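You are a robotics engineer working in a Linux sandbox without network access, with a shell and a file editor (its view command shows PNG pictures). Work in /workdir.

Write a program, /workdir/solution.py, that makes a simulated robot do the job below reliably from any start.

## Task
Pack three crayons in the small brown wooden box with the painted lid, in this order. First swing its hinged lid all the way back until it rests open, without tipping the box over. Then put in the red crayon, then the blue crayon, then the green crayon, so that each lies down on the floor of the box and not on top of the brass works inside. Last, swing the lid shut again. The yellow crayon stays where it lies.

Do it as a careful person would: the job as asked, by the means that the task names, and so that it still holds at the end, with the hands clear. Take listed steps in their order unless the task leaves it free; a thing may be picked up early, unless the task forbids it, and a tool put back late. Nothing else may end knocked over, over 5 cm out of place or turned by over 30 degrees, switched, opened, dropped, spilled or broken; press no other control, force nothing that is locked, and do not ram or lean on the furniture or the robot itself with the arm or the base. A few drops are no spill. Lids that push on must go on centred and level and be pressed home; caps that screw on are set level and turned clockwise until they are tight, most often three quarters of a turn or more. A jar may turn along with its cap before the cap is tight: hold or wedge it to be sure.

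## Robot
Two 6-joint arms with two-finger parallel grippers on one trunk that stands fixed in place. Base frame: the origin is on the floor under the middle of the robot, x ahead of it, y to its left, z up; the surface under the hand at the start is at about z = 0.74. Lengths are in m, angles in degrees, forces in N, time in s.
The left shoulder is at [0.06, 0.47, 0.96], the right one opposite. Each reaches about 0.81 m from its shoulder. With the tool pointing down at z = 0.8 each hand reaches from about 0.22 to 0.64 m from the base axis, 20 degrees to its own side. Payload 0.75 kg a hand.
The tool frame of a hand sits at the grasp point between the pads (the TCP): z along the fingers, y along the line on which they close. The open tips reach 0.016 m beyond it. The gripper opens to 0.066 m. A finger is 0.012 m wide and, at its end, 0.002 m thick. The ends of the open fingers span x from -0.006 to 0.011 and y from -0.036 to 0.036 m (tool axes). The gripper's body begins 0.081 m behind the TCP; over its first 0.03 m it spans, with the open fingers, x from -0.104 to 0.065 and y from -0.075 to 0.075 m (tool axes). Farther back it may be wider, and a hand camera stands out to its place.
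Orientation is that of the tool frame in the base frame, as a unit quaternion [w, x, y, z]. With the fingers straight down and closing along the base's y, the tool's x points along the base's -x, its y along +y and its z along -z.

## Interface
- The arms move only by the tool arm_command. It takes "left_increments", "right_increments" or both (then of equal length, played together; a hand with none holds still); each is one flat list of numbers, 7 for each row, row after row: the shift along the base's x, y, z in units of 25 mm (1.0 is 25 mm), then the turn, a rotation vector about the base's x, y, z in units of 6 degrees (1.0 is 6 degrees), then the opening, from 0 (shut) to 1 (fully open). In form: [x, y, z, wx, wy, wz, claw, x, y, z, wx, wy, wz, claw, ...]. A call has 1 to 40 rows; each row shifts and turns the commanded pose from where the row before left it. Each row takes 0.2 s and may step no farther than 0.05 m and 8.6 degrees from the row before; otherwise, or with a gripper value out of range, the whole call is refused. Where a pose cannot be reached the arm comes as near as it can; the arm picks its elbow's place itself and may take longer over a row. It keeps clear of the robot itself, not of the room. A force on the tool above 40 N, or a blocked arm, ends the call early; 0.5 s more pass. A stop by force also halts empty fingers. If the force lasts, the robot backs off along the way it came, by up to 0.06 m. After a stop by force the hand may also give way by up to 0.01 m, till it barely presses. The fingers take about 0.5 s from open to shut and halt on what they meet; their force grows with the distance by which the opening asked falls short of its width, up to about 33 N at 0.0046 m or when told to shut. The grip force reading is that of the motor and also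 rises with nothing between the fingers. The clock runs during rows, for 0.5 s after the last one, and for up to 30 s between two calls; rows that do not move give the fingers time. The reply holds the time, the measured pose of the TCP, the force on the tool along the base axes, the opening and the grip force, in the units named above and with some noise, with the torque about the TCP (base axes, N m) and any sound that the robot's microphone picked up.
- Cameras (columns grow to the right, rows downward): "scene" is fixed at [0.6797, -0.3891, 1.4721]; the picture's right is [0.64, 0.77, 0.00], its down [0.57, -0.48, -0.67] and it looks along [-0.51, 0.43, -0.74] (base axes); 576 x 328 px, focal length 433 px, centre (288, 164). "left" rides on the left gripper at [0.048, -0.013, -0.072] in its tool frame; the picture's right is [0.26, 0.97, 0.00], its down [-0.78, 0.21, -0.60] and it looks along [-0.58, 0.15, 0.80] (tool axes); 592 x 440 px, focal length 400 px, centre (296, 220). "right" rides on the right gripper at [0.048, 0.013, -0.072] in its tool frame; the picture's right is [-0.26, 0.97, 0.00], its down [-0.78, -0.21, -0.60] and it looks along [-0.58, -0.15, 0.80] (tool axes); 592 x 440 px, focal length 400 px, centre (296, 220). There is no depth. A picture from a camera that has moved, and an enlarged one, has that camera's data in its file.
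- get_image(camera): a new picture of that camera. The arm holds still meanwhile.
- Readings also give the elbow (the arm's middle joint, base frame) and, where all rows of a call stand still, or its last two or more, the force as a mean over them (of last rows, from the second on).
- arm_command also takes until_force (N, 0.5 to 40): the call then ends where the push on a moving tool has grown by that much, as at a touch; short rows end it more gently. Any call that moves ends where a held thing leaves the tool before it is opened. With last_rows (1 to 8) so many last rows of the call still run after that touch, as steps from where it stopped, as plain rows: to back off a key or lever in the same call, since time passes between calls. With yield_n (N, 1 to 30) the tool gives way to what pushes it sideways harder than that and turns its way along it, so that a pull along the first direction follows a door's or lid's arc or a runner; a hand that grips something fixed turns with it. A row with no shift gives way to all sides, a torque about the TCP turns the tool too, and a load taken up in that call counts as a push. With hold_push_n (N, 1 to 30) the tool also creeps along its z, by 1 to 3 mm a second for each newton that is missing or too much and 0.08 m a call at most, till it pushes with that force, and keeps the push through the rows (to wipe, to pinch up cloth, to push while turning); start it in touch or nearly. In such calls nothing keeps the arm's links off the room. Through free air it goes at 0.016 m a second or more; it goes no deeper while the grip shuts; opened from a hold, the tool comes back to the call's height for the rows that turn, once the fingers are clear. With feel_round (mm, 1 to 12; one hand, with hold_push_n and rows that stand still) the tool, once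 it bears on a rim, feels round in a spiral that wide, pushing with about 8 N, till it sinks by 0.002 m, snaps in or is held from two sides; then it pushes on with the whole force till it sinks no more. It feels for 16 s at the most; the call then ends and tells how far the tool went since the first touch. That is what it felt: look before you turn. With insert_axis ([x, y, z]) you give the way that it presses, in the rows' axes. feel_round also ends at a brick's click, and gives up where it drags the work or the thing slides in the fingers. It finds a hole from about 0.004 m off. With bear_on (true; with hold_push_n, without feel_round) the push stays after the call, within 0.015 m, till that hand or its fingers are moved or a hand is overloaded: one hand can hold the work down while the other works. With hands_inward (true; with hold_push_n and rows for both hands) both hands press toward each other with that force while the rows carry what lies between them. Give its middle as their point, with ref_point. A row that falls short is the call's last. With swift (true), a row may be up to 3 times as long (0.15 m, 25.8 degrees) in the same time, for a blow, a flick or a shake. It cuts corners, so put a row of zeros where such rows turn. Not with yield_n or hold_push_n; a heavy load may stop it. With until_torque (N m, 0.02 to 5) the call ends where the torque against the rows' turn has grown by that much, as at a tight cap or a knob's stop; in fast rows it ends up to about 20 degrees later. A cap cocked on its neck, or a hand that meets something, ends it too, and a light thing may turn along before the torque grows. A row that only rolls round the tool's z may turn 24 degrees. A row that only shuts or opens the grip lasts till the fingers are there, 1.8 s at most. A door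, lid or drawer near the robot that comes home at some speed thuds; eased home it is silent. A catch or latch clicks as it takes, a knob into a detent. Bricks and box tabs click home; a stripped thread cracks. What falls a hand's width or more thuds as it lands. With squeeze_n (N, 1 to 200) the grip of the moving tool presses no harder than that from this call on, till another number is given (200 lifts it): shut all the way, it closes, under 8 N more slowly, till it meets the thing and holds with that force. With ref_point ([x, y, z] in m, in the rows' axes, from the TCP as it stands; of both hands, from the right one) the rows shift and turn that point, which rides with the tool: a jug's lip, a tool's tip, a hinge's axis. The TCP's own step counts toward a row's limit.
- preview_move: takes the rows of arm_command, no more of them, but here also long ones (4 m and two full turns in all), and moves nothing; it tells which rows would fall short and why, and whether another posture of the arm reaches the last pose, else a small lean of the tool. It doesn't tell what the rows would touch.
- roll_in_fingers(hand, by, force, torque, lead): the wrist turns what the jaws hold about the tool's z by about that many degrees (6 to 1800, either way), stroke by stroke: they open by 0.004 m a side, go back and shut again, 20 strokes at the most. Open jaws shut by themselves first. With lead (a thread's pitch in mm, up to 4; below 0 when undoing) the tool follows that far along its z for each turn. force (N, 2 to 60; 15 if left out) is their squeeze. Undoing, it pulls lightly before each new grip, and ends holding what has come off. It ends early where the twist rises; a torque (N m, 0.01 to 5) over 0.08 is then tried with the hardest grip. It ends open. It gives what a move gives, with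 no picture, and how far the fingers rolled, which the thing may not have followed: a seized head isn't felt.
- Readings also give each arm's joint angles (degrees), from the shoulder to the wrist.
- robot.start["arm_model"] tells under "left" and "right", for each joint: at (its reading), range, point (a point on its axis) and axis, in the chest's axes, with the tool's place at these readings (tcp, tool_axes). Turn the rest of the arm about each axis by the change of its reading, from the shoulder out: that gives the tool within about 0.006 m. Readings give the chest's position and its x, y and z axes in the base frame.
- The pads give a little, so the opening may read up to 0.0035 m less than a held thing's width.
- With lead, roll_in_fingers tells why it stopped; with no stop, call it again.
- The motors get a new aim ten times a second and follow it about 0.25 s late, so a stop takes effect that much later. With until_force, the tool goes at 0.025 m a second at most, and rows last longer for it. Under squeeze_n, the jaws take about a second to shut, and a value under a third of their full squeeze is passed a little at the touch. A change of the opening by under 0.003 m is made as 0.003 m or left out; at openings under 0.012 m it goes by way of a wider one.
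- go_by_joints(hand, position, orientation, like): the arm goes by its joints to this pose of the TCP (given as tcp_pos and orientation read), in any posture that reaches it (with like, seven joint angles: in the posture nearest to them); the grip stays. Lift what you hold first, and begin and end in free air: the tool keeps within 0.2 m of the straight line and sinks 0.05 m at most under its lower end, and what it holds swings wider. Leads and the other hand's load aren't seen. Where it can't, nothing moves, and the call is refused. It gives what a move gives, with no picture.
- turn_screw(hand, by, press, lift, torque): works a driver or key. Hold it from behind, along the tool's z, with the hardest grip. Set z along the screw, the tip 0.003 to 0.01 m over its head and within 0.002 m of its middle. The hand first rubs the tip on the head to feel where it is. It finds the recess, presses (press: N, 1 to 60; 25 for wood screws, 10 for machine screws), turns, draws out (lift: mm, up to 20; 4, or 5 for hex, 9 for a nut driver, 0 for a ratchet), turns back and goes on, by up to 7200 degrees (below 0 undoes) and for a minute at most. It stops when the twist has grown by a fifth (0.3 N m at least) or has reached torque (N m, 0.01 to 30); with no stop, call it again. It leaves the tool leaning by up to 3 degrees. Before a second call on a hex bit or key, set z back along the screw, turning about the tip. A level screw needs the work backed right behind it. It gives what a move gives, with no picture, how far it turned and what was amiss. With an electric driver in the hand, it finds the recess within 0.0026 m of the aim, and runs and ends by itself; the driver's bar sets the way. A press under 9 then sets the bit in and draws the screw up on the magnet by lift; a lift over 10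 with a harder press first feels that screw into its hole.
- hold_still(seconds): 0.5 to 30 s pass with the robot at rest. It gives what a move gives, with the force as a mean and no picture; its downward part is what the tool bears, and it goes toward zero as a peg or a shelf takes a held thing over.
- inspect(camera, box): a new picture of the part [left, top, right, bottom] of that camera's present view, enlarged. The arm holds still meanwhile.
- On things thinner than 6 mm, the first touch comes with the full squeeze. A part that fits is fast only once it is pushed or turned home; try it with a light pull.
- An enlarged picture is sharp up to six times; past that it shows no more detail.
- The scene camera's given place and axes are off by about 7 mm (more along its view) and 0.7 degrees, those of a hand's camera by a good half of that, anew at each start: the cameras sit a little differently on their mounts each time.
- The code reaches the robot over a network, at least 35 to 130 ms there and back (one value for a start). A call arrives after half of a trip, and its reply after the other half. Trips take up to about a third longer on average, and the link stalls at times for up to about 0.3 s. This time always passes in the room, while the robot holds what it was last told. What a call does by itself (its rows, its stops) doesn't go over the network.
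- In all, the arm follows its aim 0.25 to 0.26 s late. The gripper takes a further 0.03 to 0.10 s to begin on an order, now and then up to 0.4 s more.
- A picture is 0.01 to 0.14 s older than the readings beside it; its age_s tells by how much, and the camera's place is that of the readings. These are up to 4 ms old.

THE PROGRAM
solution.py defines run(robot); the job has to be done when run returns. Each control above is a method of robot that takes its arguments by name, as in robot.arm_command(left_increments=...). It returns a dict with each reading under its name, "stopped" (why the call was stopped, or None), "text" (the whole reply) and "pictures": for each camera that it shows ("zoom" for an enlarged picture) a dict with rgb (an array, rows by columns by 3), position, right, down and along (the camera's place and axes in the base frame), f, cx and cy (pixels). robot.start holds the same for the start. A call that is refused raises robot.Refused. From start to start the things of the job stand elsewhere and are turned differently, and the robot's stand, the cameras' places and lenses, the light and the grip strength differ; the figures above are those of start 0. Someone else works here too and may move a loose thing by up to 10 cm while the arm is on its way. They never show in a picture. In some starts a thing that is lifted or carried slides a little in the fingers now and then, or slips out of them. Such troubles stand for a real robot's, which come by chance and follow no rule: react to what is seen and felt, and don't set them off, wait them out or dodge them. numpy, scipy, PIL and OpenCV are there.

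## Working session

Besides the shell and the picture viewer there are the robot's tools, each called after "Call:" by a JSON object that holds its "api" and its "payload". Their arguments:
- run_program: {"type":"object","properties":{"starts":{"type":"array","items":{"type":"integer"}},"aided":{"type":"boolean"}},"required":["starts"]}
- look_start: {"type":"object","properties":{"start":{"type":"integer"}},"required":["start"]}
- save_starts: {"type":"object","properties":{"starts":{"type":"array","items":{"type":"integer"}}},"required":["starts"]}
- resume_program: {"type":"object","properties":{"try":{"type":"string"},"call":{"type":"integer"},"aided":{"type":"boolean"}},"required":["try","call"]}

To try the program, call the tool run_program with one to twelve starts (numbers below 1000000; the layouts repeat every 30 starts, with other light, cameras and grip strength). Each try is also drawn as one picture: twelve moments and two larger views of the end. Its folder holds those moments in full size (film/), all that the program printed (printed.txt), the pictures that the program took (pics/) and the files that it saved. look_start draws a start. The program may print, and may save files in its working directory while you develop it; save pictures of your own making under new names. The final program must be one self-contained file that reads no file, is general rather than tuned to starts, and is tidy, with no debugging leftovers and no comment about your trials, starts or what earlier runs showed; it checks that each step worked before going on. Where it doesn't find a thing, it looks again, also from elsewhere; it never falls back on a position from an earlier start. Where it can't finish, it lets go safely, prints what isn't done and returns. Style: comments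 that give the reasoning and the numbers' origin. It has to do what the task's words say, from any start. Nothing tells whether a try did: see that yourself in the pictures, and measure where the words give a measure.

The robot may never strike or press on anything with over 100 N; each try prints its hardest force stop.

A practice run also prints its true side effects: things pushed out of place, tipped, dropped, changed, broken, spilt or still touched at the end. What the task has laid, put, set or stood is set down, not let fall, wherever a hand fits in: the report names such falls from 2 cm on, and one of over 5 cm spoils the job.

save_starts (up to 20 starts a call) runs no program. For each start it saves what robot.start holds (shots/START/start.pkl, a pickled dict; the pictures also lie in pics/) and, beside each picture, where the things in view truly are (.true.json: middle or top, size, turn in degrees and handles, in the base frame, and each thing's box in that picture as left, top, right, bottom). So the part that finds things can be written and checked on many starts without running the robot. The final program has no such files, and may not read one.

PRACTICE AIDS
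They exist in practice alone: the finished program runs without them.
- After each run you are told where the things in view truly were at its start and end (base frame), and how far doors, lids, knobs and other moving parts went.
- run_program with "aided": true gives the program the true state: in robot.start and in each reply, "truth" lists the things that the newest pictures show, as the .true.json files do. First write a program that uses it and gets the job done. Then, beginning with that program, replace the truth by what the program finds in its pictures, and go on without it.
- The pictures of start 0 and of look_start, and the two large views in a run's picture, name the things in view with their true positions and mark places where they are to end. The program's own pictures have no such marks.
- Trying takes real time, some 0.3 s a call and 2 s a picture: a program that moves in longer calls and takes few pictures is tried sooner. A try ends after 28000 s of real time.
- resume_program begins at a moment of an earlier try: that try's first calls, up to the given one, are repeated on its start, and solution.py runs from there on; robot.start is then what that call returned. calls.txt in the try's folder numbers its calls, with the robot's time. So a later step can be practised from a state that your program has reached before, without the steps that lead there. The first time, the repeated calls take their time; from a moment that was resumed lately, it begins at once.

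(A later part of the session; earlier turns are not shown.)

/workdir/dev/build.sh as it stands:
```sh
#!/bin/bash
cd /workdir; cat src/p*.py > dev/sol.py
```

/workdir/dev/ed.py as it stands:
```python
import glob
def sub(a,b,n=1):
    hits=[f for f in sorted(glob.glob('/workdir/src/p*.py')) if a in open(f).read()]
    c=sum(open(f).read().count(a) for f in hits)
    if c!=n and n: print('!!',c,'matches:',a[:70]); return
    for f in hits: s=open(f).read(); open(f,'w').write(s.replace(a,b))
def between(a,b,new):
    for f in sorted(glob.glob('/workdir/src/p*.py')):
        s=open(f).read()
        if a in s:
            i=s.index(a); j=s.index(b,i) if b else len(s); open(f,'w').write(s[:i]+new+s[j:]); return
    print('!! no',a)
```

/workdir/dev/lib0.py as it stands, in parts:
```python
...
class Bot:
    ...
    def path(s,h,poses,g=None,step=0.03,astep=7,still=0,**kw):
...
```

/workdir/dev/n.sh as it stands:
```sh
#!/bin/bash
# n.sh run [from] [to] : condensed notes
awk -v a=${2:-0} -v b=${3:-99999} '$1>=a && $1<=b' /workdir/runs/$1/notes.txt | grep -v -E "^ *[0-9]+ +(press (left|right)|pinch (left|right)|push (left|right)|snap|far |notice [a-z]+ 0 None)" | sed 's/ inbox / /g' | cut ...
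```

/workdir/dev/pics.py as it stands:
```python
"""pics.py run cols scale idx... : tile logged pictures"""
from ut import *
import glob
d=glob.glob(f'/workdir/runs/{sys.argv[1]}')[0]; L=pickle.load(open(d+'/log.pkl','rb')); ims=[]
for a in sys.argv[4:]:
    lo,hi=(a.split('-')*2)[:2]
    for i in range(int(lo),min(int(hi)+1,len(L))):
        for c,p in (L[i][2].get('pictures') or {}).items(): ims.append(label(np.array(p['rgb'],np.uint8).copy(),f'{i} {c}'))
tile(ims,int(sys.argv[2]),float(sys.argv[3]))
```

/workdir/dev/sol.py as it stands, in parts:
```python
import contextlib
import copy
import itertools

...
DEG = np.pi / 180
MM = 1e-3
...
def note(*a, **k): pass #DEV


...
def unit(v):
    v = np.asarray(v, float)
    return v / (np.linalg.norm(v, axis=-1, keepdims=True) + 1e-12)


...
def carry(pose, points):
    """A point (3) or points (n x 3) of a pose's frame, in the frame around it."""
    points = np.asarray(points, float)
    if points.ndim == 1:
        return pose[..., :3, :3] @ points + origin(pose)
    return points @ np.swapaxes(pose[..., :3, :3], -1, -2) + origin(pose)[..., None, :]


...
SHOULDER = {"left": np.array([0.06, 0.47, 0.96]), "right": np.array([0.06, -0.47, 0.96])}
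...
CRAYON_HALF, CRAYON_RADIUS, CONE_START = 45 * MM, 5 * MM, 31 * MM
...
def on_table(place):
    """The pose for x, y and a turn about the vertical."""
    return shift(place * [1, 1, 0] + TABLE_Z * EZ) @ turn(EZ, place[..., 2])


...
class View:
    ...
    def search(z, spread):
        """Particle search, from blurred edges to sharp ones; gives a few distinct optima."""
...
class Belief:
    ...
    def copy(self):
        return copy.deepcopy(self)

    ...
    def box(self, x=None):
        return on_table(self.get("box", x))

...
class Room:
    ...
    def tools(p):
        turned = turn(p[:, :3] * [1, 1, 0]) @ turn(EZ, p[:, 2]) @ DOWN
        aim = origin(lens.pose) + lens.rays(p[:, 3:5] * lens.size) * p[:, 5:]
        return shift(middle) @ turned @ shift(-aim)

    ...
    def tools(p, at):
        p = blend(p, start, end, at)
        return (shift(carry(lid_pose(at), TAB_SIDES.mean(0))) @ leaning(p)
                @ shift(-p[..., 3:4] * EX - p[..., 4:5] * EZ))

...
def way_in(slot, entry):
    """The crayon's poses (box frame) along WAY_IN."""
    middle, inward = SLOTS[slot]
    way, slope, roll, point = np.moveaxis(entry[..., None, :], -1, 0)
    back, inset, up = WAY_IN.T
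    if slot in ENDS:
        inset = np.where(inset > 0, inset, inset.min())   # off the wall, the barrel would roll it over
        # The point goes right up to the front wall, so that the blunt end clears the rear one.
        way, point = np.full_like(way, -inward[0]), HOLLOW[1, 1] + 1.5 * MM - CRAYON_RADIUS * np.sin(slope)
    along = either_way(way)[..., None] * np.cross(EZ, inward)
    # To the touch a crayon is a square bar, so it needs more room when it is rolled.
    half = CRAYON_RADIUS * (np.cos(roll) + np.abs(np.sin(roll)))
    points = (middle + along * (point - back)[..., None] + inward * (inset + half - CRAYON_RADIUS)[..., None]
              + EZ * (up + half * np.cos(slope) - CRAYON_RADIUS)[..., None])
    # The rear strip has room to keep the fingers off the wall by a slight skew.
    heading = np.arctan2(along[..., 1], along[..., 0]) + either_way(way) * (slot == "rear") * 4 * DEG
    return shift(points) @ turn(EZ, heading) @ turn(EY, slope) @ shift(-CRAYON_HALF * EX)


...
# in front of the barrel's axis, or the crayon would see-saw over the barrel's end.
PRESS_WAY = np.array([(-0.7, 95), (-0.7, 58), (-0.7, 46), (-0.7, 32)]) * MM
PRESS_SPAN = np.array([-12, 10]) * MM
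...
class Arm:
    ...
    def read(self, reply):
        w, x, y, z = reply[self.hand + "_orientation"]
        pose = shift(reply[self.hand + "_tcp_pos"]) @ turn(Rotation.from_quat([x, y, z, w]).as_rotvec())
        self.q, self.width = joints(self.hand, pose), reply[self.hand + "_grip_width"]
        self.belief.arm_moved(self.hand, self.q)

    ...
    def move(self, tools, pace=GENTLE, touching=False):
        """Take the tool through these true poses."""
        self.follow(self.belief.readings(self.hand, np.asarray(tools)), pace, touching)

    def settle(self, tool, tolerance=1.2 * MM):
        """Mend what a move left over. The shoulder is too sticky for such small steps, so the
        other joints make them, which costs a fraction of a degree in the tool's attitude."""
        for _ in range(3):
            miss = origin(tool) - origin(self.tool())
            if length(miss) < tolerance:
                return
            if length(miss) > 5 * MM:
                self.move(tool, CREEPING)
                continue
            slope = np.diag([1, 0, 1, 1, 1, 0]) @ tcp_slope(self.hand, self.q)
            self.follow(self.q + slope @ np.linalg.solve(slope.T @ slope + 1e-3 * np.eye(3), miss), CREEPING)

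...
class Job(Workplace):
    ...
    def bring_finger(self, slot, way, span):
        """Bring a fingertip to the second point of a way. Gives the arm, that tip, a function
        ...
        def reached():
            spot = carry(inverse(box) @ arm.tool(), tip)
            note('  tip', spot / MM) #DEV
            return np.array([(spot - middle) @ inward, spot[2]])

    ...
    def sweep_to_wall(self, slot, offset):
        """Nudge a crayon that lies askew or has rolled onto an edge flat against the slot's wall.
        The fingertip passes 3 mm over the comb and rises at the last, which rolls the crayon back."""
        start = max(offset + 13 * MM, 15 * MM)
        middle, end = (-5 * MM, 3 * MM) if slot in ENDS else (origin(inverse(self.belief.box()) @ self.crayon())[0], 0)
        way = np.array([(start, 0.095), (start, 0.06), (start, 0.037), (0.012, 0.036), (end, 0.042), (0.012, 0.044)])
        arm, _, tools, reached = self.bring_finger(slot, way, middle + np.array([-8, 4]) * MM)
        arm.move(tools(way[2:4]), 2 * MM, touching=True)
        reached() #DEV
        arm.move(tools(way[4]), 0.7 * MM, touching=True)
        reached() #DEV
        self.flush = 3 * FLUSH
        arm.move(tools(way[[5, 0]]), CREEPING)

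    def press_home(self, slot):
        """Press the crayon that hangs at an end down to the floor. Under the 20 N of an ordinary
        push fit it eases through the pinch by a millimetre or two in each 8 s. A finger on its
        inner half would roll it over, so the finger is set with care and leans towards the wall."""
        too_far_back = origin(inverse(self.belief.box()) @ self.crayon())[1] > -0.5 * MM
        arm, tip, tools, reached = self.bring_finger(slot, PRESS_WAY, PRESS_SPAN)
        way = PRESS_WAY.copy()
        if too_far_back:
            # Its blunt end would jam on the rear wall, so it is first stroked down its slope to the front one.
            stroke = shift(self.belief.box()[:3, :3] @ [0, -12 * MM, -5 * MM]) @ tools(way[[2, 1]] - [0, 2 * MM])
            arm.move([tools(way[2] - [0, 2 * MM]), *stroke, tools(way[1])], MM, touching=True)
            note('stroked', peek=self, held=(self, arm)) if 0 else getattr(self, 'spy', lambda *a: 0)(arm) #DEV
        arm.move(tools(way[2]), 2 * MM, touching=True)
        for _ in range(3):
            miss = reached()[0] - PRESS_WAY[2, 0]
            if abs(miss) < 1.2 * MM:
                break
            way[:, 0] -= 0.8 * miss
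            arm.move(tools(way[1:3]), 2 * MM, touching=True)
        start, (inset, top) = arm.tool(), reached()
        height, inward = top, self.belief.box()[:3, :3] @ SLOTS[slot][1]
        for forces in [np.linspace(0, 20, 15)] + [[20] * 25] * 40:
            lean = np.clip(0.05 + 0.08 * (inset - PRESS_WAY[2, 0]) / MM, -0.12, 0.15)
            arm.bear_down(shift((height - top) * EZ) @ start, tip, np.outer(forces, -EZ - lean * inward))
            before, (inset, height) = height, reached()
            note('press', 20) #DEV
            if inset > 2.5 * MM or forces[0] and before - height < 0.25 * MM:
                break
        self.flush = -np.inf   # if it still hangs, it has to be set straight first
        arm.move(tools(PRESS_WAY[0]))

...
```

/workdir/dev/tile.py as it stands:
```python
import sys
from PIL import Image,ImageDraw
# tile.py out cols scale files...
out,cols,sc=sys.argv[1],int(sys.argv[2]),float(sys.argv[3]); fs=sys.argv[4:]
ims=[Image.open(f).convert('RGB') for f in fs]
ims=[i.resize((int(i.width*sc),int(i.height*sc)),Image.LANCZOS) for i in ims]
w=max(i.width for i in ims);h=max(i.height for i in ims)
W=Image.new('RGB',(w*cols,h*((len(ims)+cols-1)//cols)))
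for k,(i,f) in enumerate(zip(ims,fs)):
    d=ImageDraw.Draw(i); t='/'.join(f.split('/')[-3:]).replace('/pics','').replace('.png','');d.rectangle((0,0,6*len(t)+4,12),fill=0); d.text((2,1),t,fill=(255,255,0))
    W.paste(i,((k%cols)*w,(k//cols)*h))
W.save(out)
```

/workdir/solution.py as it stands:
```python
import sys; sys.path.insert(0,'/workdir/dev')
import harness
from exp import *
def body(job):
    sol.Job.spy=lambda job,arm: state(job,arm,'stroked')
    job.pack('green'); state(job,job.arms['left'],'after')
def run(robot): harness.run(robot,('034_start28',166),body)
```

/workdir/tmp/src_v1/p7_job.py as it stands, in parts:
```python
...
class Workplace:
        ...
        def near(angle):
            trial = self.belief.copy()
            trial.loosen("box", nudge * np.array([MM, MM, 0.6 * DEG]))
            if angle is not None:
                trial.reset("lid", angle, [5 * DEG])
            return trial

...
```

Call:
{"api": "resume_program", "payload": {"try": "034_start28", "call": 166, "aided": true}}

```text
start 28: the program ran to its end; ended at 551 s after 24 calls; force stops 0; side effects: none; picture: runs/036_start28/film.png
truly, at the start (base frame, m): music box lid middle [0.438, 0.036, 0.816], turned to -0.0 degrees (shut 0.0, open 100.0); wax crayon middle [0.342, -0.285, 0.745], turned 13.0 degrees; music box middle [0.437, 0.035, 0.775], turned 133.0 degrees; wax crayon middle [0.306, 0.182, 0.745], turned -56.0 degrees; wax crayon middle [0.264, -0.011, 0.745], turned 5.0 degrees; music box crank middle [0.358, 0.093, 0.769], turned to -0.0 degrees (shut 0.0, open 360.0); sewing run button middle [0.505, -0.26, 0.93], slid to -0.0 (shut 0.0, open 0.003); wax crayon middle [0.33, 0.27, 0.745], turned 90.0 degrees; wool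 ball middle [0.483, 0.274, 0.764], turned 91.0 degrees; presser foot middle [0.571, -0.214, 0.858], slid to 0.0003 (shut 0.0, open 0.016); wool ball middle [0.482, 0.368, 0.767], turned 90.0 degrees; winder cone middle [0.63, 0.35, 0.825], turned to 0.0 degrees (shut 0.0, open 360.0)
truly, at the end (base frame, m): music box lid middle [0.38, -0.01, 0.867], turned to 98.7 degrees (shut 0.0, open 100.0); wax crayon middle [0.403, 0.012, 0.765], turned 49.0 degrees; music box middle [0.429, 0.04, 0.775], turned 136.0 degrees; wax crayon middle [0.46, 0.066, 0.765], turned 46.0 degrees; wax crayon middle [0.383, 0.087, 0.781], turned -49.0 degrees; music box crank middle [0.347, 0.094, 0.769], turned to -0.2 degrees (shut 0.0, open 360.0); music box barrel middle [0.416, 0.027, 0.778], turned to -0.1 degrees (shut 0.0, open 360.0); wax crayon middle [0.33, 0.27, 0.745], turned 90.0 degrees; wool ball middle [0.483, 0.274, 0.764], turned 91.0 degrees; bobbin winder middle [0.56, -0.49, 1.014], slid to 0.0 (shut 0.0, open 0.02); stitch dial middle [0.485, -0.515, 0.9], turned to 0.0 degrees (shut 0.0, open 180.0); wool ball middle [0.482, 0.368, 0.767], turned 90.0 degrees; wool winder middle [0.63, 0.295, 0.765], turned -90.0 degrees; sewing hand wheel middle [0.56, -0.584, 0.945], turned to 0.0 degrees (shut 0.0, open 360.0); sewing machine middle [0.552, -0.365, 0.876], turned -90.0 degrees; wool winder crank middle [0.578, 0.405, 0.795], turned to 0.0 degrees (shut 0.0, open 360.0)
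truly, parts that move: music box lid turns from 0 (shut) to 100 (open) degrees: -0 at the start, -0 to 100 on the way, 98.7 at the end; music box crank turns from 0 (shut) to 360 (open) degrees: -0 at the start, -0.2 to -0 on the way, -0.2 at the end; sewing run button slides from 0 (shut) to 3 (open) mm: -0 at the start, -0 to -0 on the way, -0 at the end; presser foot slides from 0 (shut) to 16 (open) mm: 0.3 at the start, 0.3 to 0.3 on the way, 0.3 at the end; winder cone turns from 0 (shut) to 360 (open) degrees: 0 at the start, 0 to 0 on the way, 0 at the end; wool winder crank turns from 0 (shut) to 360 (open) degrees: 0 at the start, 0 to 0 on the way, 0 at the end; bobbin winder slides from 0 (shut) to 20 (open) mm: 0 at the start, 0 to 0 on the way, 0 at the end; music box barrel turns from 0 (shut) to 360 (open) degrees: 0 at the start, -0.1 to 0 on the way, -0.1 at the end
stroked box [0.436, 0.036, 0.775] 134.0 0   [65 2.5 43] yaw -97 tilt 28 z [20 66]  
after box [0.429, 0.04, 0.775] 136.0 0   [65.7 -1.9 41] yaw -95 tilt 24 z [21 61]  
calls 191 cpu 8
```

```bash
cd /workdir; dev/n.sh 036_start28 | cut -c1-150; grep -h "press left" runs/036_start28/notes.txt; python dev/pics.py 036_start28 2 1 0-9; ls runs/036_start28/pics | grep png
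```

```text
169 track left 1 1.23 box [442 33 134] lid 100.7 /[100] err [-6.2 -1.8] -0.0
171 track left 1 1.18 box [442 32 134] lid 100.5 /[100] err [-6.5 -1.6] -0.1
171 in box green 1 [66.6 2.5 44.6 -89.3 23.7] err [6.7 -3.3 1.6] yaw 1 dip 24/24 true [67 3 43] z [20 67]
174 track scene 1 0.836 box [442 33 134] lid 100.9 /[100] err [-6.7 -2.1] 0.1
176 track scene 1 0.842 box [442 33 134] lid 101.0 /[100] err [-6.7 -2.2] 0.1
181 ## stroked box [0.436, 0.036, 0.775] 134.0 0   [65 2.5 43] yaw -97 tilt 28 z [20 66]  
182   tip [62.9 6.02 50.4]
183   tip [68.2 6.91 52.2]
183   tip [68.2 6.91 52.2]
184   tip [67.6 6.43 51]
184 press 20
185   tip [68.1 5.76 49.5]
185 press 20
186   tip [68.7 5.27 48.4]
186 press 20
187   tip [68.3 4.98 48]
187 press 20
188   tip [67.6 4.75 47.8]
188 press 20
190 ## after box [0.429, 0.04, 0.775] 136.0 0   [65.7 -1.9 41] yaw -95 tilt 24 z [21 61]  
171    press left crank end 0.432 [13.9 4.56 -90.4 6.7 66]
203_left.png
205_left.png
208_zoom.png
210_zoom.png
216_left.png
226_left.pngTraceback (most recent call last):
  File "/workdir/dev/pics.py", line 9, in <module>
    tile(ims,int(sys.argv[2]),float(sys.argv[3]))
    ~~~~^^^^^^^^^^^^^^^^^^^^^^^^^^^^^^^^^^^^^^^^^
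  File "/workdir/dev/ut.py", line 21, in tile
    h=max(i.shape[0] for i in ims); w=max(i.shape[1] for i in ims); W=np.zeros((h*((len(ims)+cols-1)//cols),w*cols,3),np.uint8)
ValueError: max() iterable argument is empty
```

```bash
cd /workdir; python dev/tile.py tmp/a.png 2 1 runs/036_start28/pics/{203_left,205_left,216_left,226_left}.png
```

```text
(no output)
```

View /workdir/tmp/a.png

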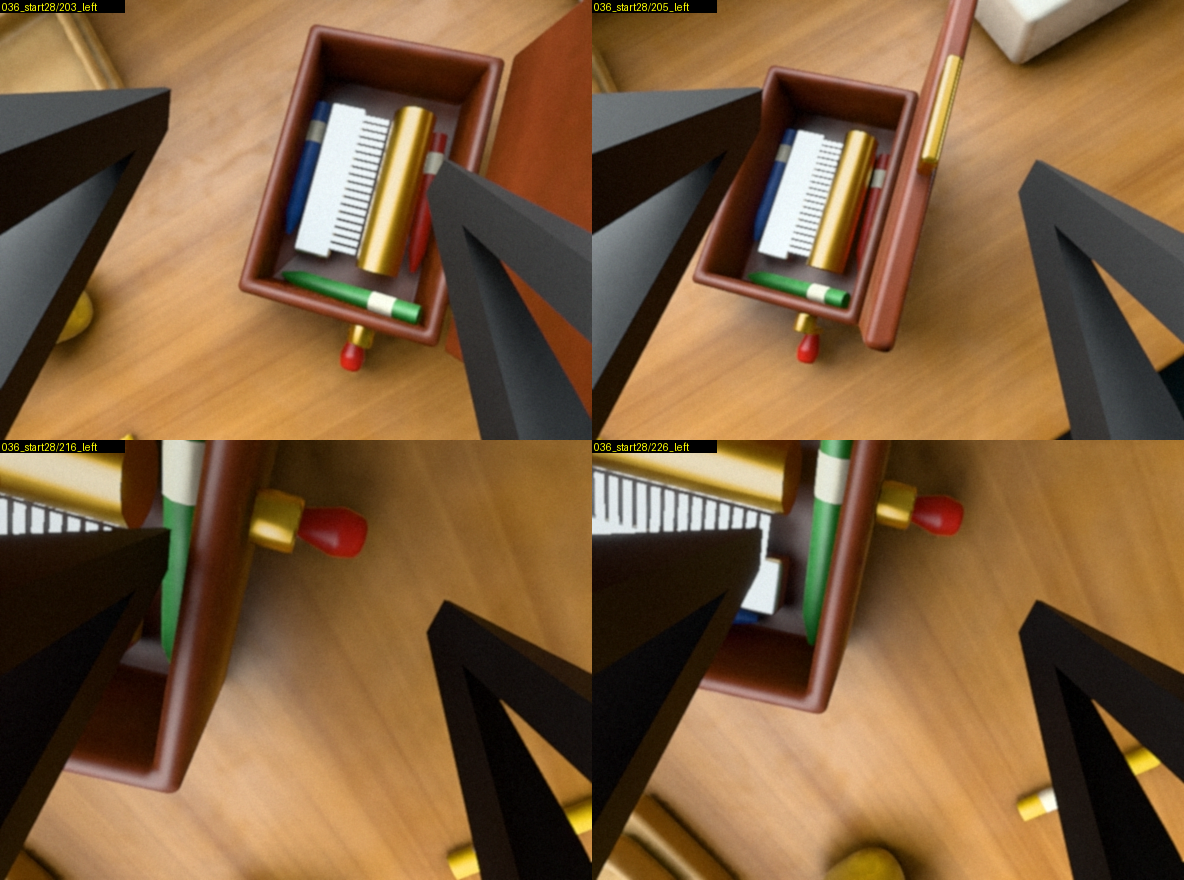

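```bash
cd /workdir; cat > dev/t_touch.py <<'E'
import glob,re,sys,pickle
sys.path.insert(0,'/workdir/dev')
from sol import *
for f in sorted(glob.glob('/workdir/runs/'+sys.argv[1]+'/notes.txt')):
    L=open(f).read().split('\n'); tips=[];hand=None;on=False
    for l in L:
        m=re.search(r'box \[(\S+) (\S+) (\S+)\] lid',l)
        if m: box=on_table(np.array([float(x) for x in m.groups()])*[MM,MM,DEG])
        m=re.search(r'track (left|right)',l)
        if m: hand=m[1]
        m=re.search(r'in box \w+ \S+ inbox (\[.*?\])',l)
        if m: cr=m[1]; tips=[]; on=False
        m=re.match(r'\s*(\d+)   tip \[(.*)\]',l)
        if m and (not tips or tips[-1][0]!=m[1]): tips.append((m[1],np.array(m[2].split(),float)))
        if re.match(r'\s*\d+ press \d',l) and not on:
            on=True; t=tips[0][1]; P=carry(box,t*MM); rad=unit((P-SHOULDER[hand])*[1,1,0]); inward=box[:3,0]*-np.sign(t[0])
            print(f.split('/')[-2],hand[0],f'{rad@inward:5.2f}',cr,' '.join(f'({abs(t[0]):.1f} {t[1]:.0f} {t[2]:.1f})' for _,t in tips))
E
python dev/t_touch.py '03[234]*'
```

```text
032_start11 l  0.97 [-65.9 -3.2 41.7 -90.5 22.6] (66.4 8 52.3) (68.3 8 52.3) (68.9 9 49.6)
032_start13 r  0.87 [-66.5 -2.5 42.3 -90.4 23.6] (66.2 6 50.8) (69.2 9 51.5) (67.7 8 51.1) (68.0 9 47.7)
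032_start15 l  0.59 [66.8 -3.1 42.5 -89.4 23.3] (68.0 10 51.5) (68.0 12 49.6)
032_start16 r  0.51 [-66.4 -2.4 43.7 -91.1 25.3] (66.0 11 51.0) (69.9 8 49.3) (69.0 8 49.0) (68.8 11 47.1)
032_start17 r  0.98 [-66.8 -3.1 42.4 -90.3 19.9] (64.8 10 54.0) (67.9 9 53.3) (67.9 9 49.7)
032_start23 r  0.99 [-66.1 -2.3 41.6 -89.8 25.9] (65.8 9 53.0) (68.1 9 52.5) (68.1 10 48.4)
033_start15 l  0.57 [66.7 -2.6 40.2 -89.5 23.2] (68.7 9 51.1) (68.6 11 49.3)
033_start18 l  0.36 [-66.2 -3.2 42.5 -90.9 21.3] (68.3 9 50.7) (68.7 10 48.3)
033_start20 r  1.00 [-66.4 -2.9 42.9 -89.9 20] (65.3 6 50.0) (68.9 7 50.2) (67.8 7 46.3)
033_start21 l  0.95 [66.7 -1.9 42.9 -89.6 22.5] (65.7 8 52.3) (69.0 9 52.2) (69.0 9 49.0)
033_start22 l  0.44 [-66 -3.4 41.5 -90.7 18.6] (66.8 9 50.2) (67.2 10 47.0)
034_start19 l  0.07 [66.5 -2.5 43.2 -89.5 22.1] (67.9 10 51.8) (68.0 12 49.4)
034_start24 l -0.19 [-66.1 -3.2 42.1 -90.5 20.4] (69.4 9 51.2) (66.9 5 49.2) (67.6 7 47.5)
034_start25 l  0.99 [66.6 -3.2 42.9 -89.6 20.4] (65.1 8 51.8) (69.6 8 51.5) (68.8 7 51.3) (68.5 8 48.2)
034_start26 l  0.04 [-66.8 -1.2 41.8 -90.3 21.3] (68.0 2 51.4) (69.0 2 48.8)
034_start27 r  0.83 [-66.2 -2.9 42.2 -90.7 23.5] (66.1 8 51.1) (69.8 9 51.2) (67.7 9 50.7) (68.0 10 48.0)
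034_start28 l  1.00 [66.2 1.6 43 -89.6 18.8] (64.7 8 51.8) (69.6 8 52.7) (69.0 8 50.2) (70.0 7 45.1)
034_start28 l  0.99 [66.5 1.6 43.9 -89.5 28] (64.4 7 52.6) (69.4 7 53.1) (69.1 7 52.5) (69.0 7 48.5)
034_start29 r -0.70 [-65.9 -2.9 42.6 -90.4 21.6] (70.3 9 51.3) (65.3 8 51.0) (68.6 8 50.5) (68.8 9 47.9)
```

```bash
cd /workdir; dev/n.sh 034_start28 282 310 | cut -c1-130 | grep -v "press 2" | tr '\n' ';' | sed 's/  */ /g'; cd dev; cat > e1.py <<'E'
from ed import *
sub("(-0.7, 95), (-0.7, 58), (-0.7, 46), (-0.7, 32)","(-0.7, 95), (-0.7, 58), (-0.7, 50), (-0.7, 32)")
sub("[1] > -0.5 * MM\n","[1] > 10.5 * MM\n")
E
python e1.py; ./build.sh
```

```text
282 track left 1 1.22 box [433 39 136] lid 99.5 /[98.8] err [-5.3 -1] -0.1;284 track left 1 0.985 box [434 39 136] lid 99.6 /[98.8] err [-5.6 -1.4] -0.2;284 in box green 1 [66.5 1.6 43.9 -89.5 28] err [5.2 -3.7 0.9] yaw 0 dip 28/23 true [67 1 43] z [20 65];286 track scene 1 0.815 box [433 39 136] lid 99.8 /[98.8] err [-5.5 -0.7] -0.1;288 track scene 1 0.811 box [433 39 136] lid 99.9 /[98.8] err [-5.4 -0.8] -0.1;291 tip [64.4 6.78 52.6];292 tip [69.4 7.19 53.1];293 tip [69.1 7.02 52.5];293 tip [69.1 7.02 52.5];295 tip [69 7.07 48.5];296 tip [69 6.89 46.2];297 tip [68.5 7.01 44.1];298 tip [68.6 6.87 42.3];299 tip [68.2 7.22 40.1];300 tip [68.3 7.09 37.8];301 tip [67.9 6.93 32.4];302 tip [67.1 7.17 31.9];303 tip [66.8 7.12 31.9];306 track left 1 1.33 box [436 38 136] lid 100.1 /[99.6] err [-5.5 -2.9] 0.2;308 track left 1 0.921 box [436 38 136] lid 99.8 /[99.6] err [-5.8 -2.6] 0.2;308 in box green 1 [65.6 -1.5 25.3 -90.3 1.7] err [6.7 -2.7 0.3] yaw 1 dip 2/0 true [66 -1 25] z [20 31];308 ## Done: pack the green crayon;308 plan lid False left 0.0472 99.8 0;
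```

Call:
{"api": "resume_program", "payload": {"try": "034_start28", "call": 166, "aided": true}}

```text
start 28: the program ran to its end; ended at 571 s after 28 calls; force stops 0; side effects: none; picture: runs/037_start28/film.png
truly, at the start (base frame, m): music box lid middle [0.438, 0.036, 0.816], turned to -0.0 degrees (shut 0.0, open 100.0); wax crayon middle [0.342, -0.285, 0.745], turned 13.0 degrees; music box middle [0.437, 0.035, 0.775], turned 133.0 degrees; wax crayon middle [0.306, 0.182, 0.745], turned -56.0 degrees; wax crayon middle [0.264, -0.011, 0.745], turned 5.0 degrees; music box crank middle [0.358, 0.093, 0.769], turned to -0.0 degrees (shut 0.0, open 360.0); sewing run button middle [0.505, -0.26, 0.93], slid to -0.0 (shut 0.0, open 0.003); wax crayon middle [0.33, 0.27, 0.745], turned 90.0 degrees; wool ball middle [0.483, 0.274, 0.764], turned 91.0 degrees; presser foot middle [0.571, -0.214, 0.858], slid to 0.0003 (shut 0.0, open 0.016); wool ball middle [0.482, 0.368, 0.767], turned 90.0 degrees; winder cone middle [0.63, 0.35, 0.825], turned to 0.0 degrees (shut 0.0, open 360.0)
truly, at the end (base frame, m): music box lid middle [0.386, -0.015, 0.866], turned to 100.0 degrees (shut 0.0, open 100.0); wax crayon middle [0.41, 0.008, 0.765], turned 47.0 degrees; music box middle [0.436, 0.035, 0.775], turned 135.0 degrees; wax crayon middle [0.469, 0.061, 0.765], turned 44.0 degrees; wax crayon middle [0.39, 0.082, 0.765], turned -46.0 degrees; music box crank middle [0.356, 0.091, 0.769], turned to -0.1 degrees (shut 0.0, open 360.0); music box barrel middle [0.424, 0.022, 0.778], turned to -0.0 degrees (shut 0.0, open 360.0); wax crayon middle [0.33, 0.27, 0.745], turned 90.0 degrees; wool ball middle [0.483, 0.274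, 0.764], turned 91.0 degrees; bobbin winder middle [0.56, -0.49, 1.014], slid to 0.0 (shut 0.0, open 0.02); stitch dial middle [0.485, -0.515, 0.9], turned to 0.0 degrees (shut 0.0, open 180.0); wool ball middle [0.482, 0.368, 0.767], turned 90.0 degrees; wool winder middle [0.63, 0.295, 0.765], turned -90.0 degrees; sewing hand wheel middle [0.56, -0.584, 0.945], turned to 0.0 degrees (shut 0.0, open 360.0); sewing machine middle [0.552, -0.365, 0.876], turned -90.0 degrees; wool winder crank middle [0.578, 0.405, 0.795], turned to 0.0 degrees (shut 0.0, open 360.0)
truly, parts that move: music box lid turns from 0 (shut) to 100 (open) degrees: -0 at the start, -0 to 100 on the way, 100 at the end; music box crank turns from 0 (shut) to 360 (open) degrees: -0 at the start, -0.1 to -0 on the way, -0.1 at the end; sewing run button slides from 0 (shut) to 3 (open) mm: -0 at the start, -0 to -0 on the way, -0 at the end; presser foot slides from 0 (shut) to 16 (open) mm: 0.3 at the start, 0.3 to 0.3 on the way, 0.3 at the end; winder cone turns from 0 (shut) to 360 (open) degrees: 0 at the start, 0 to 0 on the way, 0 at the end; music box barrel turns from 0 (shut) to 360 (open) degrees: 0 at the start, 0 to 0 on the way, -0 at the end; bobbin winder slides from 0 (shut) to 20 (open) mm: 0 at the start, 0 to 0 on the way, 0 at the end; stitch dial turns from 0 (shut) to 180 (open) degrees: 0 at the start, 0 to 0 on the way, 0 at the end
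after box [0.436, 0.035, 0.775] 135.0 0   [65.8 -0.7 25] yaw -91 tilt 0 z [20 31]  
calls 195 cpu 8
```

```bash
cd /workdir; dev/n.sh 037_start28 | cut -c1-130 | grep -v -E "press 2|track" | tr '\n' ';' | sed 's/  */ /g'
```

```text
171 in box green 1 [66.8 2 43.8 -90.1 23.4] err [6.5 -2.8 0.8] yaw -0 dip 23/24 true [67 3 43] z [20 67];180 tip [67.1 6.04 51.6];180 tip [67.1 6.04 51.6];181 tip [66.7 5.69 49.9];182 tip [66.5 5.16 48];183 tip [65.9 5.03 46.6];184 tip [66.6 5.27 44.9];185 tip [66.7 5.07 43.1];186 tip [66.4 5.11 41.6];187 tip [66.5 5.6 40.1];188 tip [66.3 5.64 39];189 tip [66.4 5.78 37.3];190 tip [66.1 5.89 34.5];191 tip [65.7 5.89 31.5];192 tip [65 5.9 31.3];194 ## after box [0.436, 0.035, 0.775] 135.0 0 [65.8 -0.7 25] yaw -91 tilt 0 z [20 31] ;
```

```bash
cd /workdir/dev; cat > e1.py <<'E'
from ed import *
between("        too_far_back = origin","        for _ in range(3):\n            miss = reached()",'''        arm, tip, tools, reached = self.bring_finger(slot, PRESS_WAY, PRESS_SPAN)
        way = PRESS_WAY.copy()
        arm.move(tools(way[2]), 2 * MM, touching=True)
''')
sub("(-0.7, 95), (-0.7, 58), (-0.7, 50), (-0.7, 32)","(-1, 95), (-1, 58), (-1, 50), (-1, 32)")
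sub("np.clip(0.05 + 0.08 * (inset - PRESS_WAY[2, 0]) / MM, -0.12, 0.15)","np.clip(0.1 + 0.07 * (inset - PRESS_WAY[2, 0]) / MM, -0.05, 0.2)")
sub("HOLLOW[1, 1] + 1.5 * MM - CRAYON_RADIUS","HOLLOW[1, 1] - CRAYON_RADIUS")
sub("        arm, _, tools, reached = self.bring_finger(slot, way, middle","        arm, _, tools, _ = self.bring_finger(slot, way, middle")
sub("        reached() #DEV\n","        _() #DEV\n",2)
sub('''import contextlib
import copy
''','''"""Pack the red, blue and green crayons into the music box, and shut it again.

Box and crayons are first searched for by colour, then measured by fitting their edges. The same
fits calibrate the cameras and the arms' joints, whose readings alone are degrees off. Each pose
of a hand is planned against reach and against everything that stands near.

The lid is raised by its tab and then pushed back. The works leave four narrow strips of floor
free; each crayon is slid into one of them aslant, till its point rests on the floor, and is let
go there. At either end of the box it must then be pressed down past the barrel with a fingertip.

Every step is a loop of looking and acting that ends only when new pictures show the step done,
so a slip or a thing that someone has moved is mended by the next round.
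"""

import contextlib
import copy
''')
E
python e1.py; ./build.sh; cat > final.sh <<'E'
#!/bin/bash
cd /workdir; dev/build.sh; grep -v '#DEV' dev/sol.py > solution.py; python -m pyflakes solution.py 2>/dev/null; python -c "import ast;ast.parse(open('/workdir/solution.py').read())"; grep -n "note(" solution.py; wc -l solution.py
E
chmod +x final.sh; ./final.sh; cat ../src/p2_edges.py
```

```text
2152 solution.py


# ---------------------------------------------------------------------------
# Pictures, and fitting the outlines of known shapes to them
# ---------------------------------------------------------------------------

class View:
    """A picture with its lens. `pose` is the best guess of the camera's true pose."""

    def __init__(self, picture, camera, q=None):
        self.camera, self.q, self.shades = camera, q, {}
        self.rgb = cv2.GaussianBlur(np.asarray(picture["rgb"], np.float32), (0, 0), 0.8)
        self.size = np.array(self.rgb.shape[1::-1])
        self.f = picture["f"]
        self.centre = np.array([picture["cx"], picture["cy"]]) - 0.5
        self.stated = shift(picture["position"])
        axes = np.stack([picture[k] for k in ("right", "down", "along")], axis=1)
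        self.stated[:3, :3] = Rotation.from_matrix(axes).as_matrix()
        self.pose = self.stated
        self.hidden = np.zeros(self.rgb.shape[:2], np.uint8)

    def pixels(self, local):
        return local[..., :2] / np.maximum(local[..., 2:], 0.005) * self.f + self.centre

    def project(self, points):
        return self.pixels(carry(inverse(self.pose), points))

    def rays(self, uv):
        xy = (np.asarray(uv, float) - self.centre) / self.f
        return unit(np.concatenate([xy, np.ones_like(xy[..., :1])], -1) @ self.pose[:3, :3].T)

    def at_height(self, uv, z):
        rays, eye = self.rays(uv), origin(self.pose)
        return eye + rays * (z - eye[2]) / np.minimum(rays[..., 2:], -1e-3)

    def hide(self, local, margin):
        """Mark the convex hull of these points (camera frame) as covered by the robot."""
        hull = cv2.convexHull(np.clip(self.pixels(local), -5000, 5000).astype(np.int32))
        cv2.fillConvexPoly(self.hidden, hull, 1)
        cv2.polylines(self.hidden, [hull], True, 1, 2 * margin)

    def shows(self, uv, border=3):
        inside = ((uv >= border) & (uv <= self.size - 1 - border)).all(-1)
        col, row = np.moveaxis(np.clip(uv, 0, self.size - 1).astype(int), -1, 0)
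        return inside & (self.hidden[row, col] == 0)


def sample(image, uv):
    flat = np.clip(uv, -1e4, 1e4).reshape(1, -1, 2).astype(np.float32)
    parts = [cv2.remap(image, part, None, cv2.INTER_LINEAR, borderMode=cv2.BORDER_REPLICATE)
             for part in np.array_split(flat, 1 + flat.shape[1] // 32000, axis=1)]
    return np.hstack(parts).reshape(uv.shape[:-1] + image.shape[2:])


FINGER_EDGE, WALL_EDGE, LID_EDGE, BRASS_EDGE, STEEL_EDGE, BAND_EDGE = range(6)
WAX_EDGE = {"red": 6, "green": 7, "blue": 8}


def edge_strength(view, uv, normals, kinds, offsets):
    """How well each place along each outward normal looks like that kind of edge."""
    spots = uv[:, None] + normals[:, None] * offsets[:, None]
    inner = sample(view.rgb, spots - 1.25 * normals[:, None])
    outer = sample(view.rgb, spots + 1.25 * normals[:, None])
    # Scaled so that a step counts about the same in shade as in full light.
    step = (outer - inner) / np.sqrt((inner + outer).mean(-1, keepdims=True) + 20)
    red, green, blue = np.moveaxis(step, -1, 0)
    # A shadow keeps the ratio of green to red, so this step ignores it.
    yellower = 2.5 * (green - red * (inner + outer + 10)[..., 1] / (inner + outer + 15)[..., 0])
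    purer = 12 * (inner / (inner.sum(-1, keepdims=True) + 15) - outer / (outer.sum(-1, keepdims=True) + 15))
    strength = np.choose(kinds[:, None], [
        np.maximum(red, green),                    # fingers are darker than all else
        yellower,
        np.maximum(green, 1.3 * (green - blue)),   # the lacquer is dark, or in glare less yellow
        -yellower,
        -0.5 * blue,
        -0.3 * (red + green + blue),
        *np.moveaxis(purer, -1, 0)])
    return np.maximum(strength, 0), view.shows(spots)


def fit_outline(view, outline, mean, cov, tolerance=0.3 * MM):
    """Bayesian fit of a shape's parameters to the edges in a picture.

    outline(x) samples the visible edges and returns place (the samples' places in
    the camera frame as a function of the parameters), their outward normals in the
    picture, their kinds and their weights. The result is the new mean and covariance,
    the share of samples that met an edge, and the number of those.
    """
    rng = np.random.default_rng(0)
    values, vectors = np.linalg.eigh(cov)
    root = vectors * np.sqrt(np.maximum(values, 0))
    identity = np.eye(len(mean))

    def linearise(z):
        place, normals, kinds, weights = outline(mean + root @ z)
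        local = place(mean + root @ z)
        uv = view.pixels(local)
        slope = np.stack([((view.pixels(place(mean + root @ (z + 1e-3 * e))) - uv) * normals).sum(1)
                          for e in identity], axis=1) / 1e-3
        noise = 0.3 ** 2 + (tolerance * view.f / local[:, 2]) ** 2
        return uv, normals, kinds, slope, weights / noise

    def search(z, spread):
        """Particle search, from blurred edges to sharp ones; gives a few distinct optima."""
        uv, normals, kinds, slope, _ = linearise(z)
        if len(uv) < 12:
            return []
        sigma = spread * np.median(length(slope))
        reach = int(np.clip(4 * sigma, 6, 110))
        strength, _ = edge_strength(view, uv, normals, kinds, np.arange(-reach, reach + 1.0))
        strength = strength / (strength + 0.7)
        basis = np.linalg.svd(slope, full_matrices=False)[2][:7]
        crowd = spread * 1.2 * rng.normal(size=(3000, len(basis))) @ basis
        blur = max(sigma / 3, 1.0)
        while True:
            bell = np.exp(-0.5 * (np.arange(-int(3 * blur), int(3 * blur) + 1) / blur) ** 2)
            wide = np.exp(ndimage.grey_dilation(np.log(strength + 0.02), structure=np.log(bell)[None]))
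            index = np.clip(np.rint(crowd @ slope.T).astype(int) + reach, 0, 2 * reach)
            score = wide[np.arange(len(uv)), index].mean(1) - 0.002 * ((z + crowd) ** 2).sum(1)
            crowd = crowd[np.argsort(-score)[:60]]
            if blur <= 1.0:
                break
            blur = max(blur * 0.6, 1.0)
            seen = slope @ basis.T
            leeway = np.linalg.inv(seen.T @ seen / len(uv) / (0.6 * blur) ** 2
                                   + np.eye(len(basis)) / (0.5 * spread) ** 2)
            steps = rng.normal(size=(1440, len(basis))) @ np.linalg.cholesky(leeway).T @ basis
            crowd = np.vstack([crowd, np.repeat(crowd, 24, axis=0) + steps])
        return [z + crowd[0]]

    def polish(z):
        """Robust Gauss-Newton steps onto the nearest strong edges."""
        for width in (2.5, 1.5, 1.0, 1.0):
            uv, normals, kinds, slope, weights = linearise(z)
            if len(uv) < 12:
                return mean, cov, 0.0, 0
            offsets = np.arange(-3 * width, 3 * width + 0.1, 0.2)
            strength, shown = edge_strength(view, uv, normals, kinds, offsets)
            peak = (strength == ndimage.maximum_filter1d(strength, 9, axis=1)) & shown
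            peak[:, [0, -1]] = False
            merit = strength * peak * np.exp(-0.5 * (offsets / (1.5 * width)) ** 2)
            miss, found = offsets[merit.argmax(1)], merit.max(1) > 0.35
            step = np.zeros_like(z)
            for _ in range(4):
                w = weights * found / (1 + ((miss - slope @ step) / width) ** 2) ** 2
                information = identity + slope.T @ (slope * w[:, None])
                step = np.linalg.solve(information, slope.T @ (w * miss) - z)
            z = z + step
        met = found & (np.abs(miss - slope @ step) < 1.5)
        return mean + root @ z, root @ np.linalg.inv(information) @ root.T, met.mean(), met.sum()

    starts = search(np.zeros(len(mean)), 1.0)
    # A large first step slides the samples along their edges, so search once more from there.
    starts += [z for start in list(starts) for z in search(start, 0.5)]
    return max((polish(z) for z in starts), key=lambda fit: fit[2], default=(mean, cov, 0.0, 0))


def outward_normals(view, local, along, outward):
    """Picture normals of edges that run `along` and face `outward` (camera frame)."""
    uv = view.pixels(local)
    tangent = unit(view.pixels(local + 1e-4 * along) - uv)
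    normals = np.stack([tangent[:, 1], -tangent[:, 0]], axis=1)
    facing = ((view.pixels(local + 1e-4 * outward) - uv) * normals).sum(1)
    return normals * np.where(facing < 0, -1, 1)[:, None]


def rod_side(a, b, radius, eye, towards, spacing):
    """Samples on that silhouette line of a rod which lies on the side `towards`."""
    count = max(3, int(length(b - a) / spacing))
    side = unit(np.cross(b - a, a - eye))
    side *= 1 if side @ towards > 0 else -1
    points = a + np.outer((np.arange(count) + 0.5) / count, b - a) + radius * side
    return np.hstack([points, np.tile([*unit(b - a), *side], (count, 1))])


def cuboid_silhouette(cuboid, radius, eye, spacing):
    """Silhouette lines of a cuboid with rounded edges: rows of point, direction, outward."""
    core = grown(cuboid, -radius)
    lines = []
    for axis, i, j in itertools.product(range(3), (0, 1), (0, 1)):
        u, v = (axis + 1) % 3, (axis + 2) % 3
        ends = core.copy()
        ends[:, u], ends[:, v] = core[i, u], core[j, v]
        out_u, out_v = 2 * i - 1, 2 * j - 1
        if ((eye[u] - cuboid[i, u]) * out_u > 0) != ((eye[v] - cuboid[j, v]) * out_v > 0):
            towards = np.eye(3)[u] * out_u + np.eye(3)[v] * out_v
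            lines.append(rod_side(*ends, radius, eye, towards, spacing))
    return lines


def blocked_by(cuboid, eye, points, beyond=1.0):
    """Whether the sight lines to these points (or so much farther) pass through a cuboid."""
    low, high = ((corner - eye) / (points - eye + 1e-12) for corner in cuboid)
    enter, leave = np.minimum(low, high).max(-1), np.maximum(low, high).min(-1)
    return (enter < leave) & (enter < beyond) & (leave > 0)


def seen_inside_box(eye, lid_angle, points):
    """Whether points in the box can be seen past its rim, lid and works (all in the box frame)."""
    sight, to_lid = eye - points, inverse(lid_pose(lid_angle))
    at_rim = points + sight * (HOLLOW[1, 2] - points[..., 2:]) / sight[..., 2:]
    part = ((BARREL_AXIS - points) * sight)[..., 1:].sum(-1) / (sight[..., 1:] ** 2).sum(-1)
    at_barrel = points + sight * np.maximum(part, 0)[..., None] - BARREL_AXIS
    return (((np.abs(at_rim[..., :2]) < HOLLOW[1, :2] + MM).all(-1) | (points[..., 2] > HOLLOW[1, 2]))
            & ((length(at_barrel[..., 1:]) > BARREL_RADIUS) | (np.abs(at_barrel[..., 0]) > BARREL_HALF))
            & ~blocked_by(WORKS, eye, points)
            & ~blocked_by(LID, carry(to_lid, eye), carry(to_lid, points))
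            & ~blocked_by(TAB, carry(to_lid, eye), carry(to_lid, points)))


def box_outline(view, box_in_camera, lid_angle):
    """The box's outline for fit_outline; both arguments are functions of the parameters."""

    def outline(x):
        pose, lid = box_in_camera(x), lid_pose(lid_angle(x))
        eye = origin(inverse(pose))
        lid_eye = carry(inverse(lid), eye)
        parts = [
            (WALL_EDGE, False, cuboid_silhouette(BODY, ROUNDING["body"], eye, 4 * MM)),
            (LID_EDGE, True, cuboid_silhouette(LID, ROUNDING["lid"], lid_eye, 4 * MM)),
            (BRASS_EDGE, True, cuboid_silhouette(TAB, ROUNDING["tab"], lid_eye, 2 * MM)),
            # The comb's rear edge is broken up by its teeth.
            (STEEL_EDGE, False, [line for line in cuboid_silhouette(COMB, 0, eye, 2.5 * MM)
                                 if line[:, 1].min() < COMB[1, 1] - MM and abs(line[0, 5]) < 0.5])]
        # Errors along one line are alike, so a line counts as three samples at most.
        rows = np.vstack([np.hstack([line, np.tile([kind, on_lid, min(0.25, 3 / len(line))],
                                                   (len(line), 1))])
                          for kind, on_lid, lines in parts for line in lines])
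        kinds, on_lid = rows[:, 9].astype(int), rows[:, 10:11] > 0
        points, along, outward = (np.where(on_lid, moved, own) for own, moved in (
            (rows[:, :3], carry(lid, rows[:, :3])),
            (rows[:, 3:6], rows[:, 3:6] @ lid[:3, :3].T), (rows[:, 6:9], rows[:, 6:9] @ lid[:3, :3].T)))

        # Wood in front of wood shows no edge, so such samples need a clear view beyond as well.
        beside = points + 2.1 * MM * outward
        beside_lid = carry(inverse(lid), beside)
        wood = (kinds == WALL_EDGE) | (kinds == LID_EDGE)
        depth = np.where(wood, 9.0, 0.995)
        clear = ~(blocked_by(BODY, eye, beside, depth) | blocked_by(LID, lid_eye, beside_lid, depth)
                  | blocked_by(TAB, lid_eye, beside_lid, depth))
        works = ~wood & ~on_lid[:, 0]
        keep = np.where(works, seen_inside_box(eye, lid_angle(x), beside), clear)
        local = carry(pose, points)
        keep &= view.shows(view.pixels(local), 5) & (local[:, 2] > 0.03)
        own, moves = rows[keep, :3], on_lid[keep]

        def place(y):
            return carry(box_in_camera(y), np.where(moves, carry(lid_pose(lid_angle(y)), own), own))

        normals = outward_normals(view, local[keep], along[keep] @ pose[:3, :3].T,
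                                  outward[keep] @ pose[:3, :3].T)
        return place, normals, kinds[keep], rows[keep, 11]

    return outline


def rigid_outline(view, in_camera, edges, seen=lambda x, points: True):
    """An outline for fit_outline; edges(eye) lists the kind and the samples of each line."""

    def outline(x):
        pose = in_camera(x)
        rows = np.vstack([np.hstack([line, np.tile([kind, min(0.5, 3 / len(line))], (len(line), 1))])
                          for kind, line in edges(origin(inverse(pose)))])
        local = carry(pose, rows[:, :3])
        keep = view.shows(view.pixels(local), 4) & (local[:, 2] > 0.03) & seen(x, rows[:, :3])
        rows = rows[keep]
        normals = outward_normals(view, local[keep], rows[:, 3:6] @ pose[:3, :3].T,
                                  rows[:, 6:9] @ pose[:3, :3].T)
        return lambda y: carry(in_camera(y), rows[:, :3]), normals, rows[:, 9].astype(int), rows[:, 10]

    return outline


def finger_edges(eye):
    """The three edges of each fully open finger that its camera sees against the room."""
    lines = np.array([[(8.4, 2.86, 14), (15.14, 17.05, -19), (0, 1000, 0)],
                      [(6.5, 0, 16), (-0.3, 0, 16), (0, 0, 1000)],
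                      [(-2.5, 0.2, 14), (-15.92, 3.84, -24), (0, -1000, 0)]]) * MM
    for (a, b, outward), side in itertools.product(lines, (-1, 1)):
        a, b = ((end + FULL_OPENING / 2 * EY) * [1, side, 1] for end in (a, b))
        yield FINGER_EDGE, rod_side(a, b, 0, eye, outward * [1, side, 1], length(b - a) / 14.5)


def crayon_edges(colour, eye):
    """A crayon's flanks, its cone, the rim of its blunt end and the borders of its paper band."""
    facing, wax = unit(eye * [0, 1, 1]), WAX_EDGE[colour]
    across = np.cross(EX, facing)
    for side in (across, -across):
        for a, b in ((-CRAYON_HALF + 2 * MM, BAND[0] - 2 * MM), (BAND[1] + 3 * MM, CONE_START - 2 * MM)):
            yield wax, rod_side(a * EX, b * EX, CRAYON_RADIUS, eye, side, 2 * MM)
        yield wax, rod_side(34 * MM * EX + 4 * MM * side, 44 * MM * EX + 1.2 * MM * side,
                            0, eye, side, 2 * MM)
    arc = unit(facing + np.outer(np.linspace(-0.7, 0.7, 7), across))
    rim = -1 if eye[0] < -CRAYON_HALF else 1
    for kind, x, way, half in ((BAND_EDGE, BAND[0], -1, 1), (BAND_EDGE, BAND[1], 1, 1),
                               (wax, -CRAYON_HALF, -1, 0.9 * rim)):
        yield kind, np.hstack([x * EX + half * CRAYON_RADIUS * arc, np.cross(EX, arc),
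                               np.tile(way * EX, (len(arc), 1))])
```

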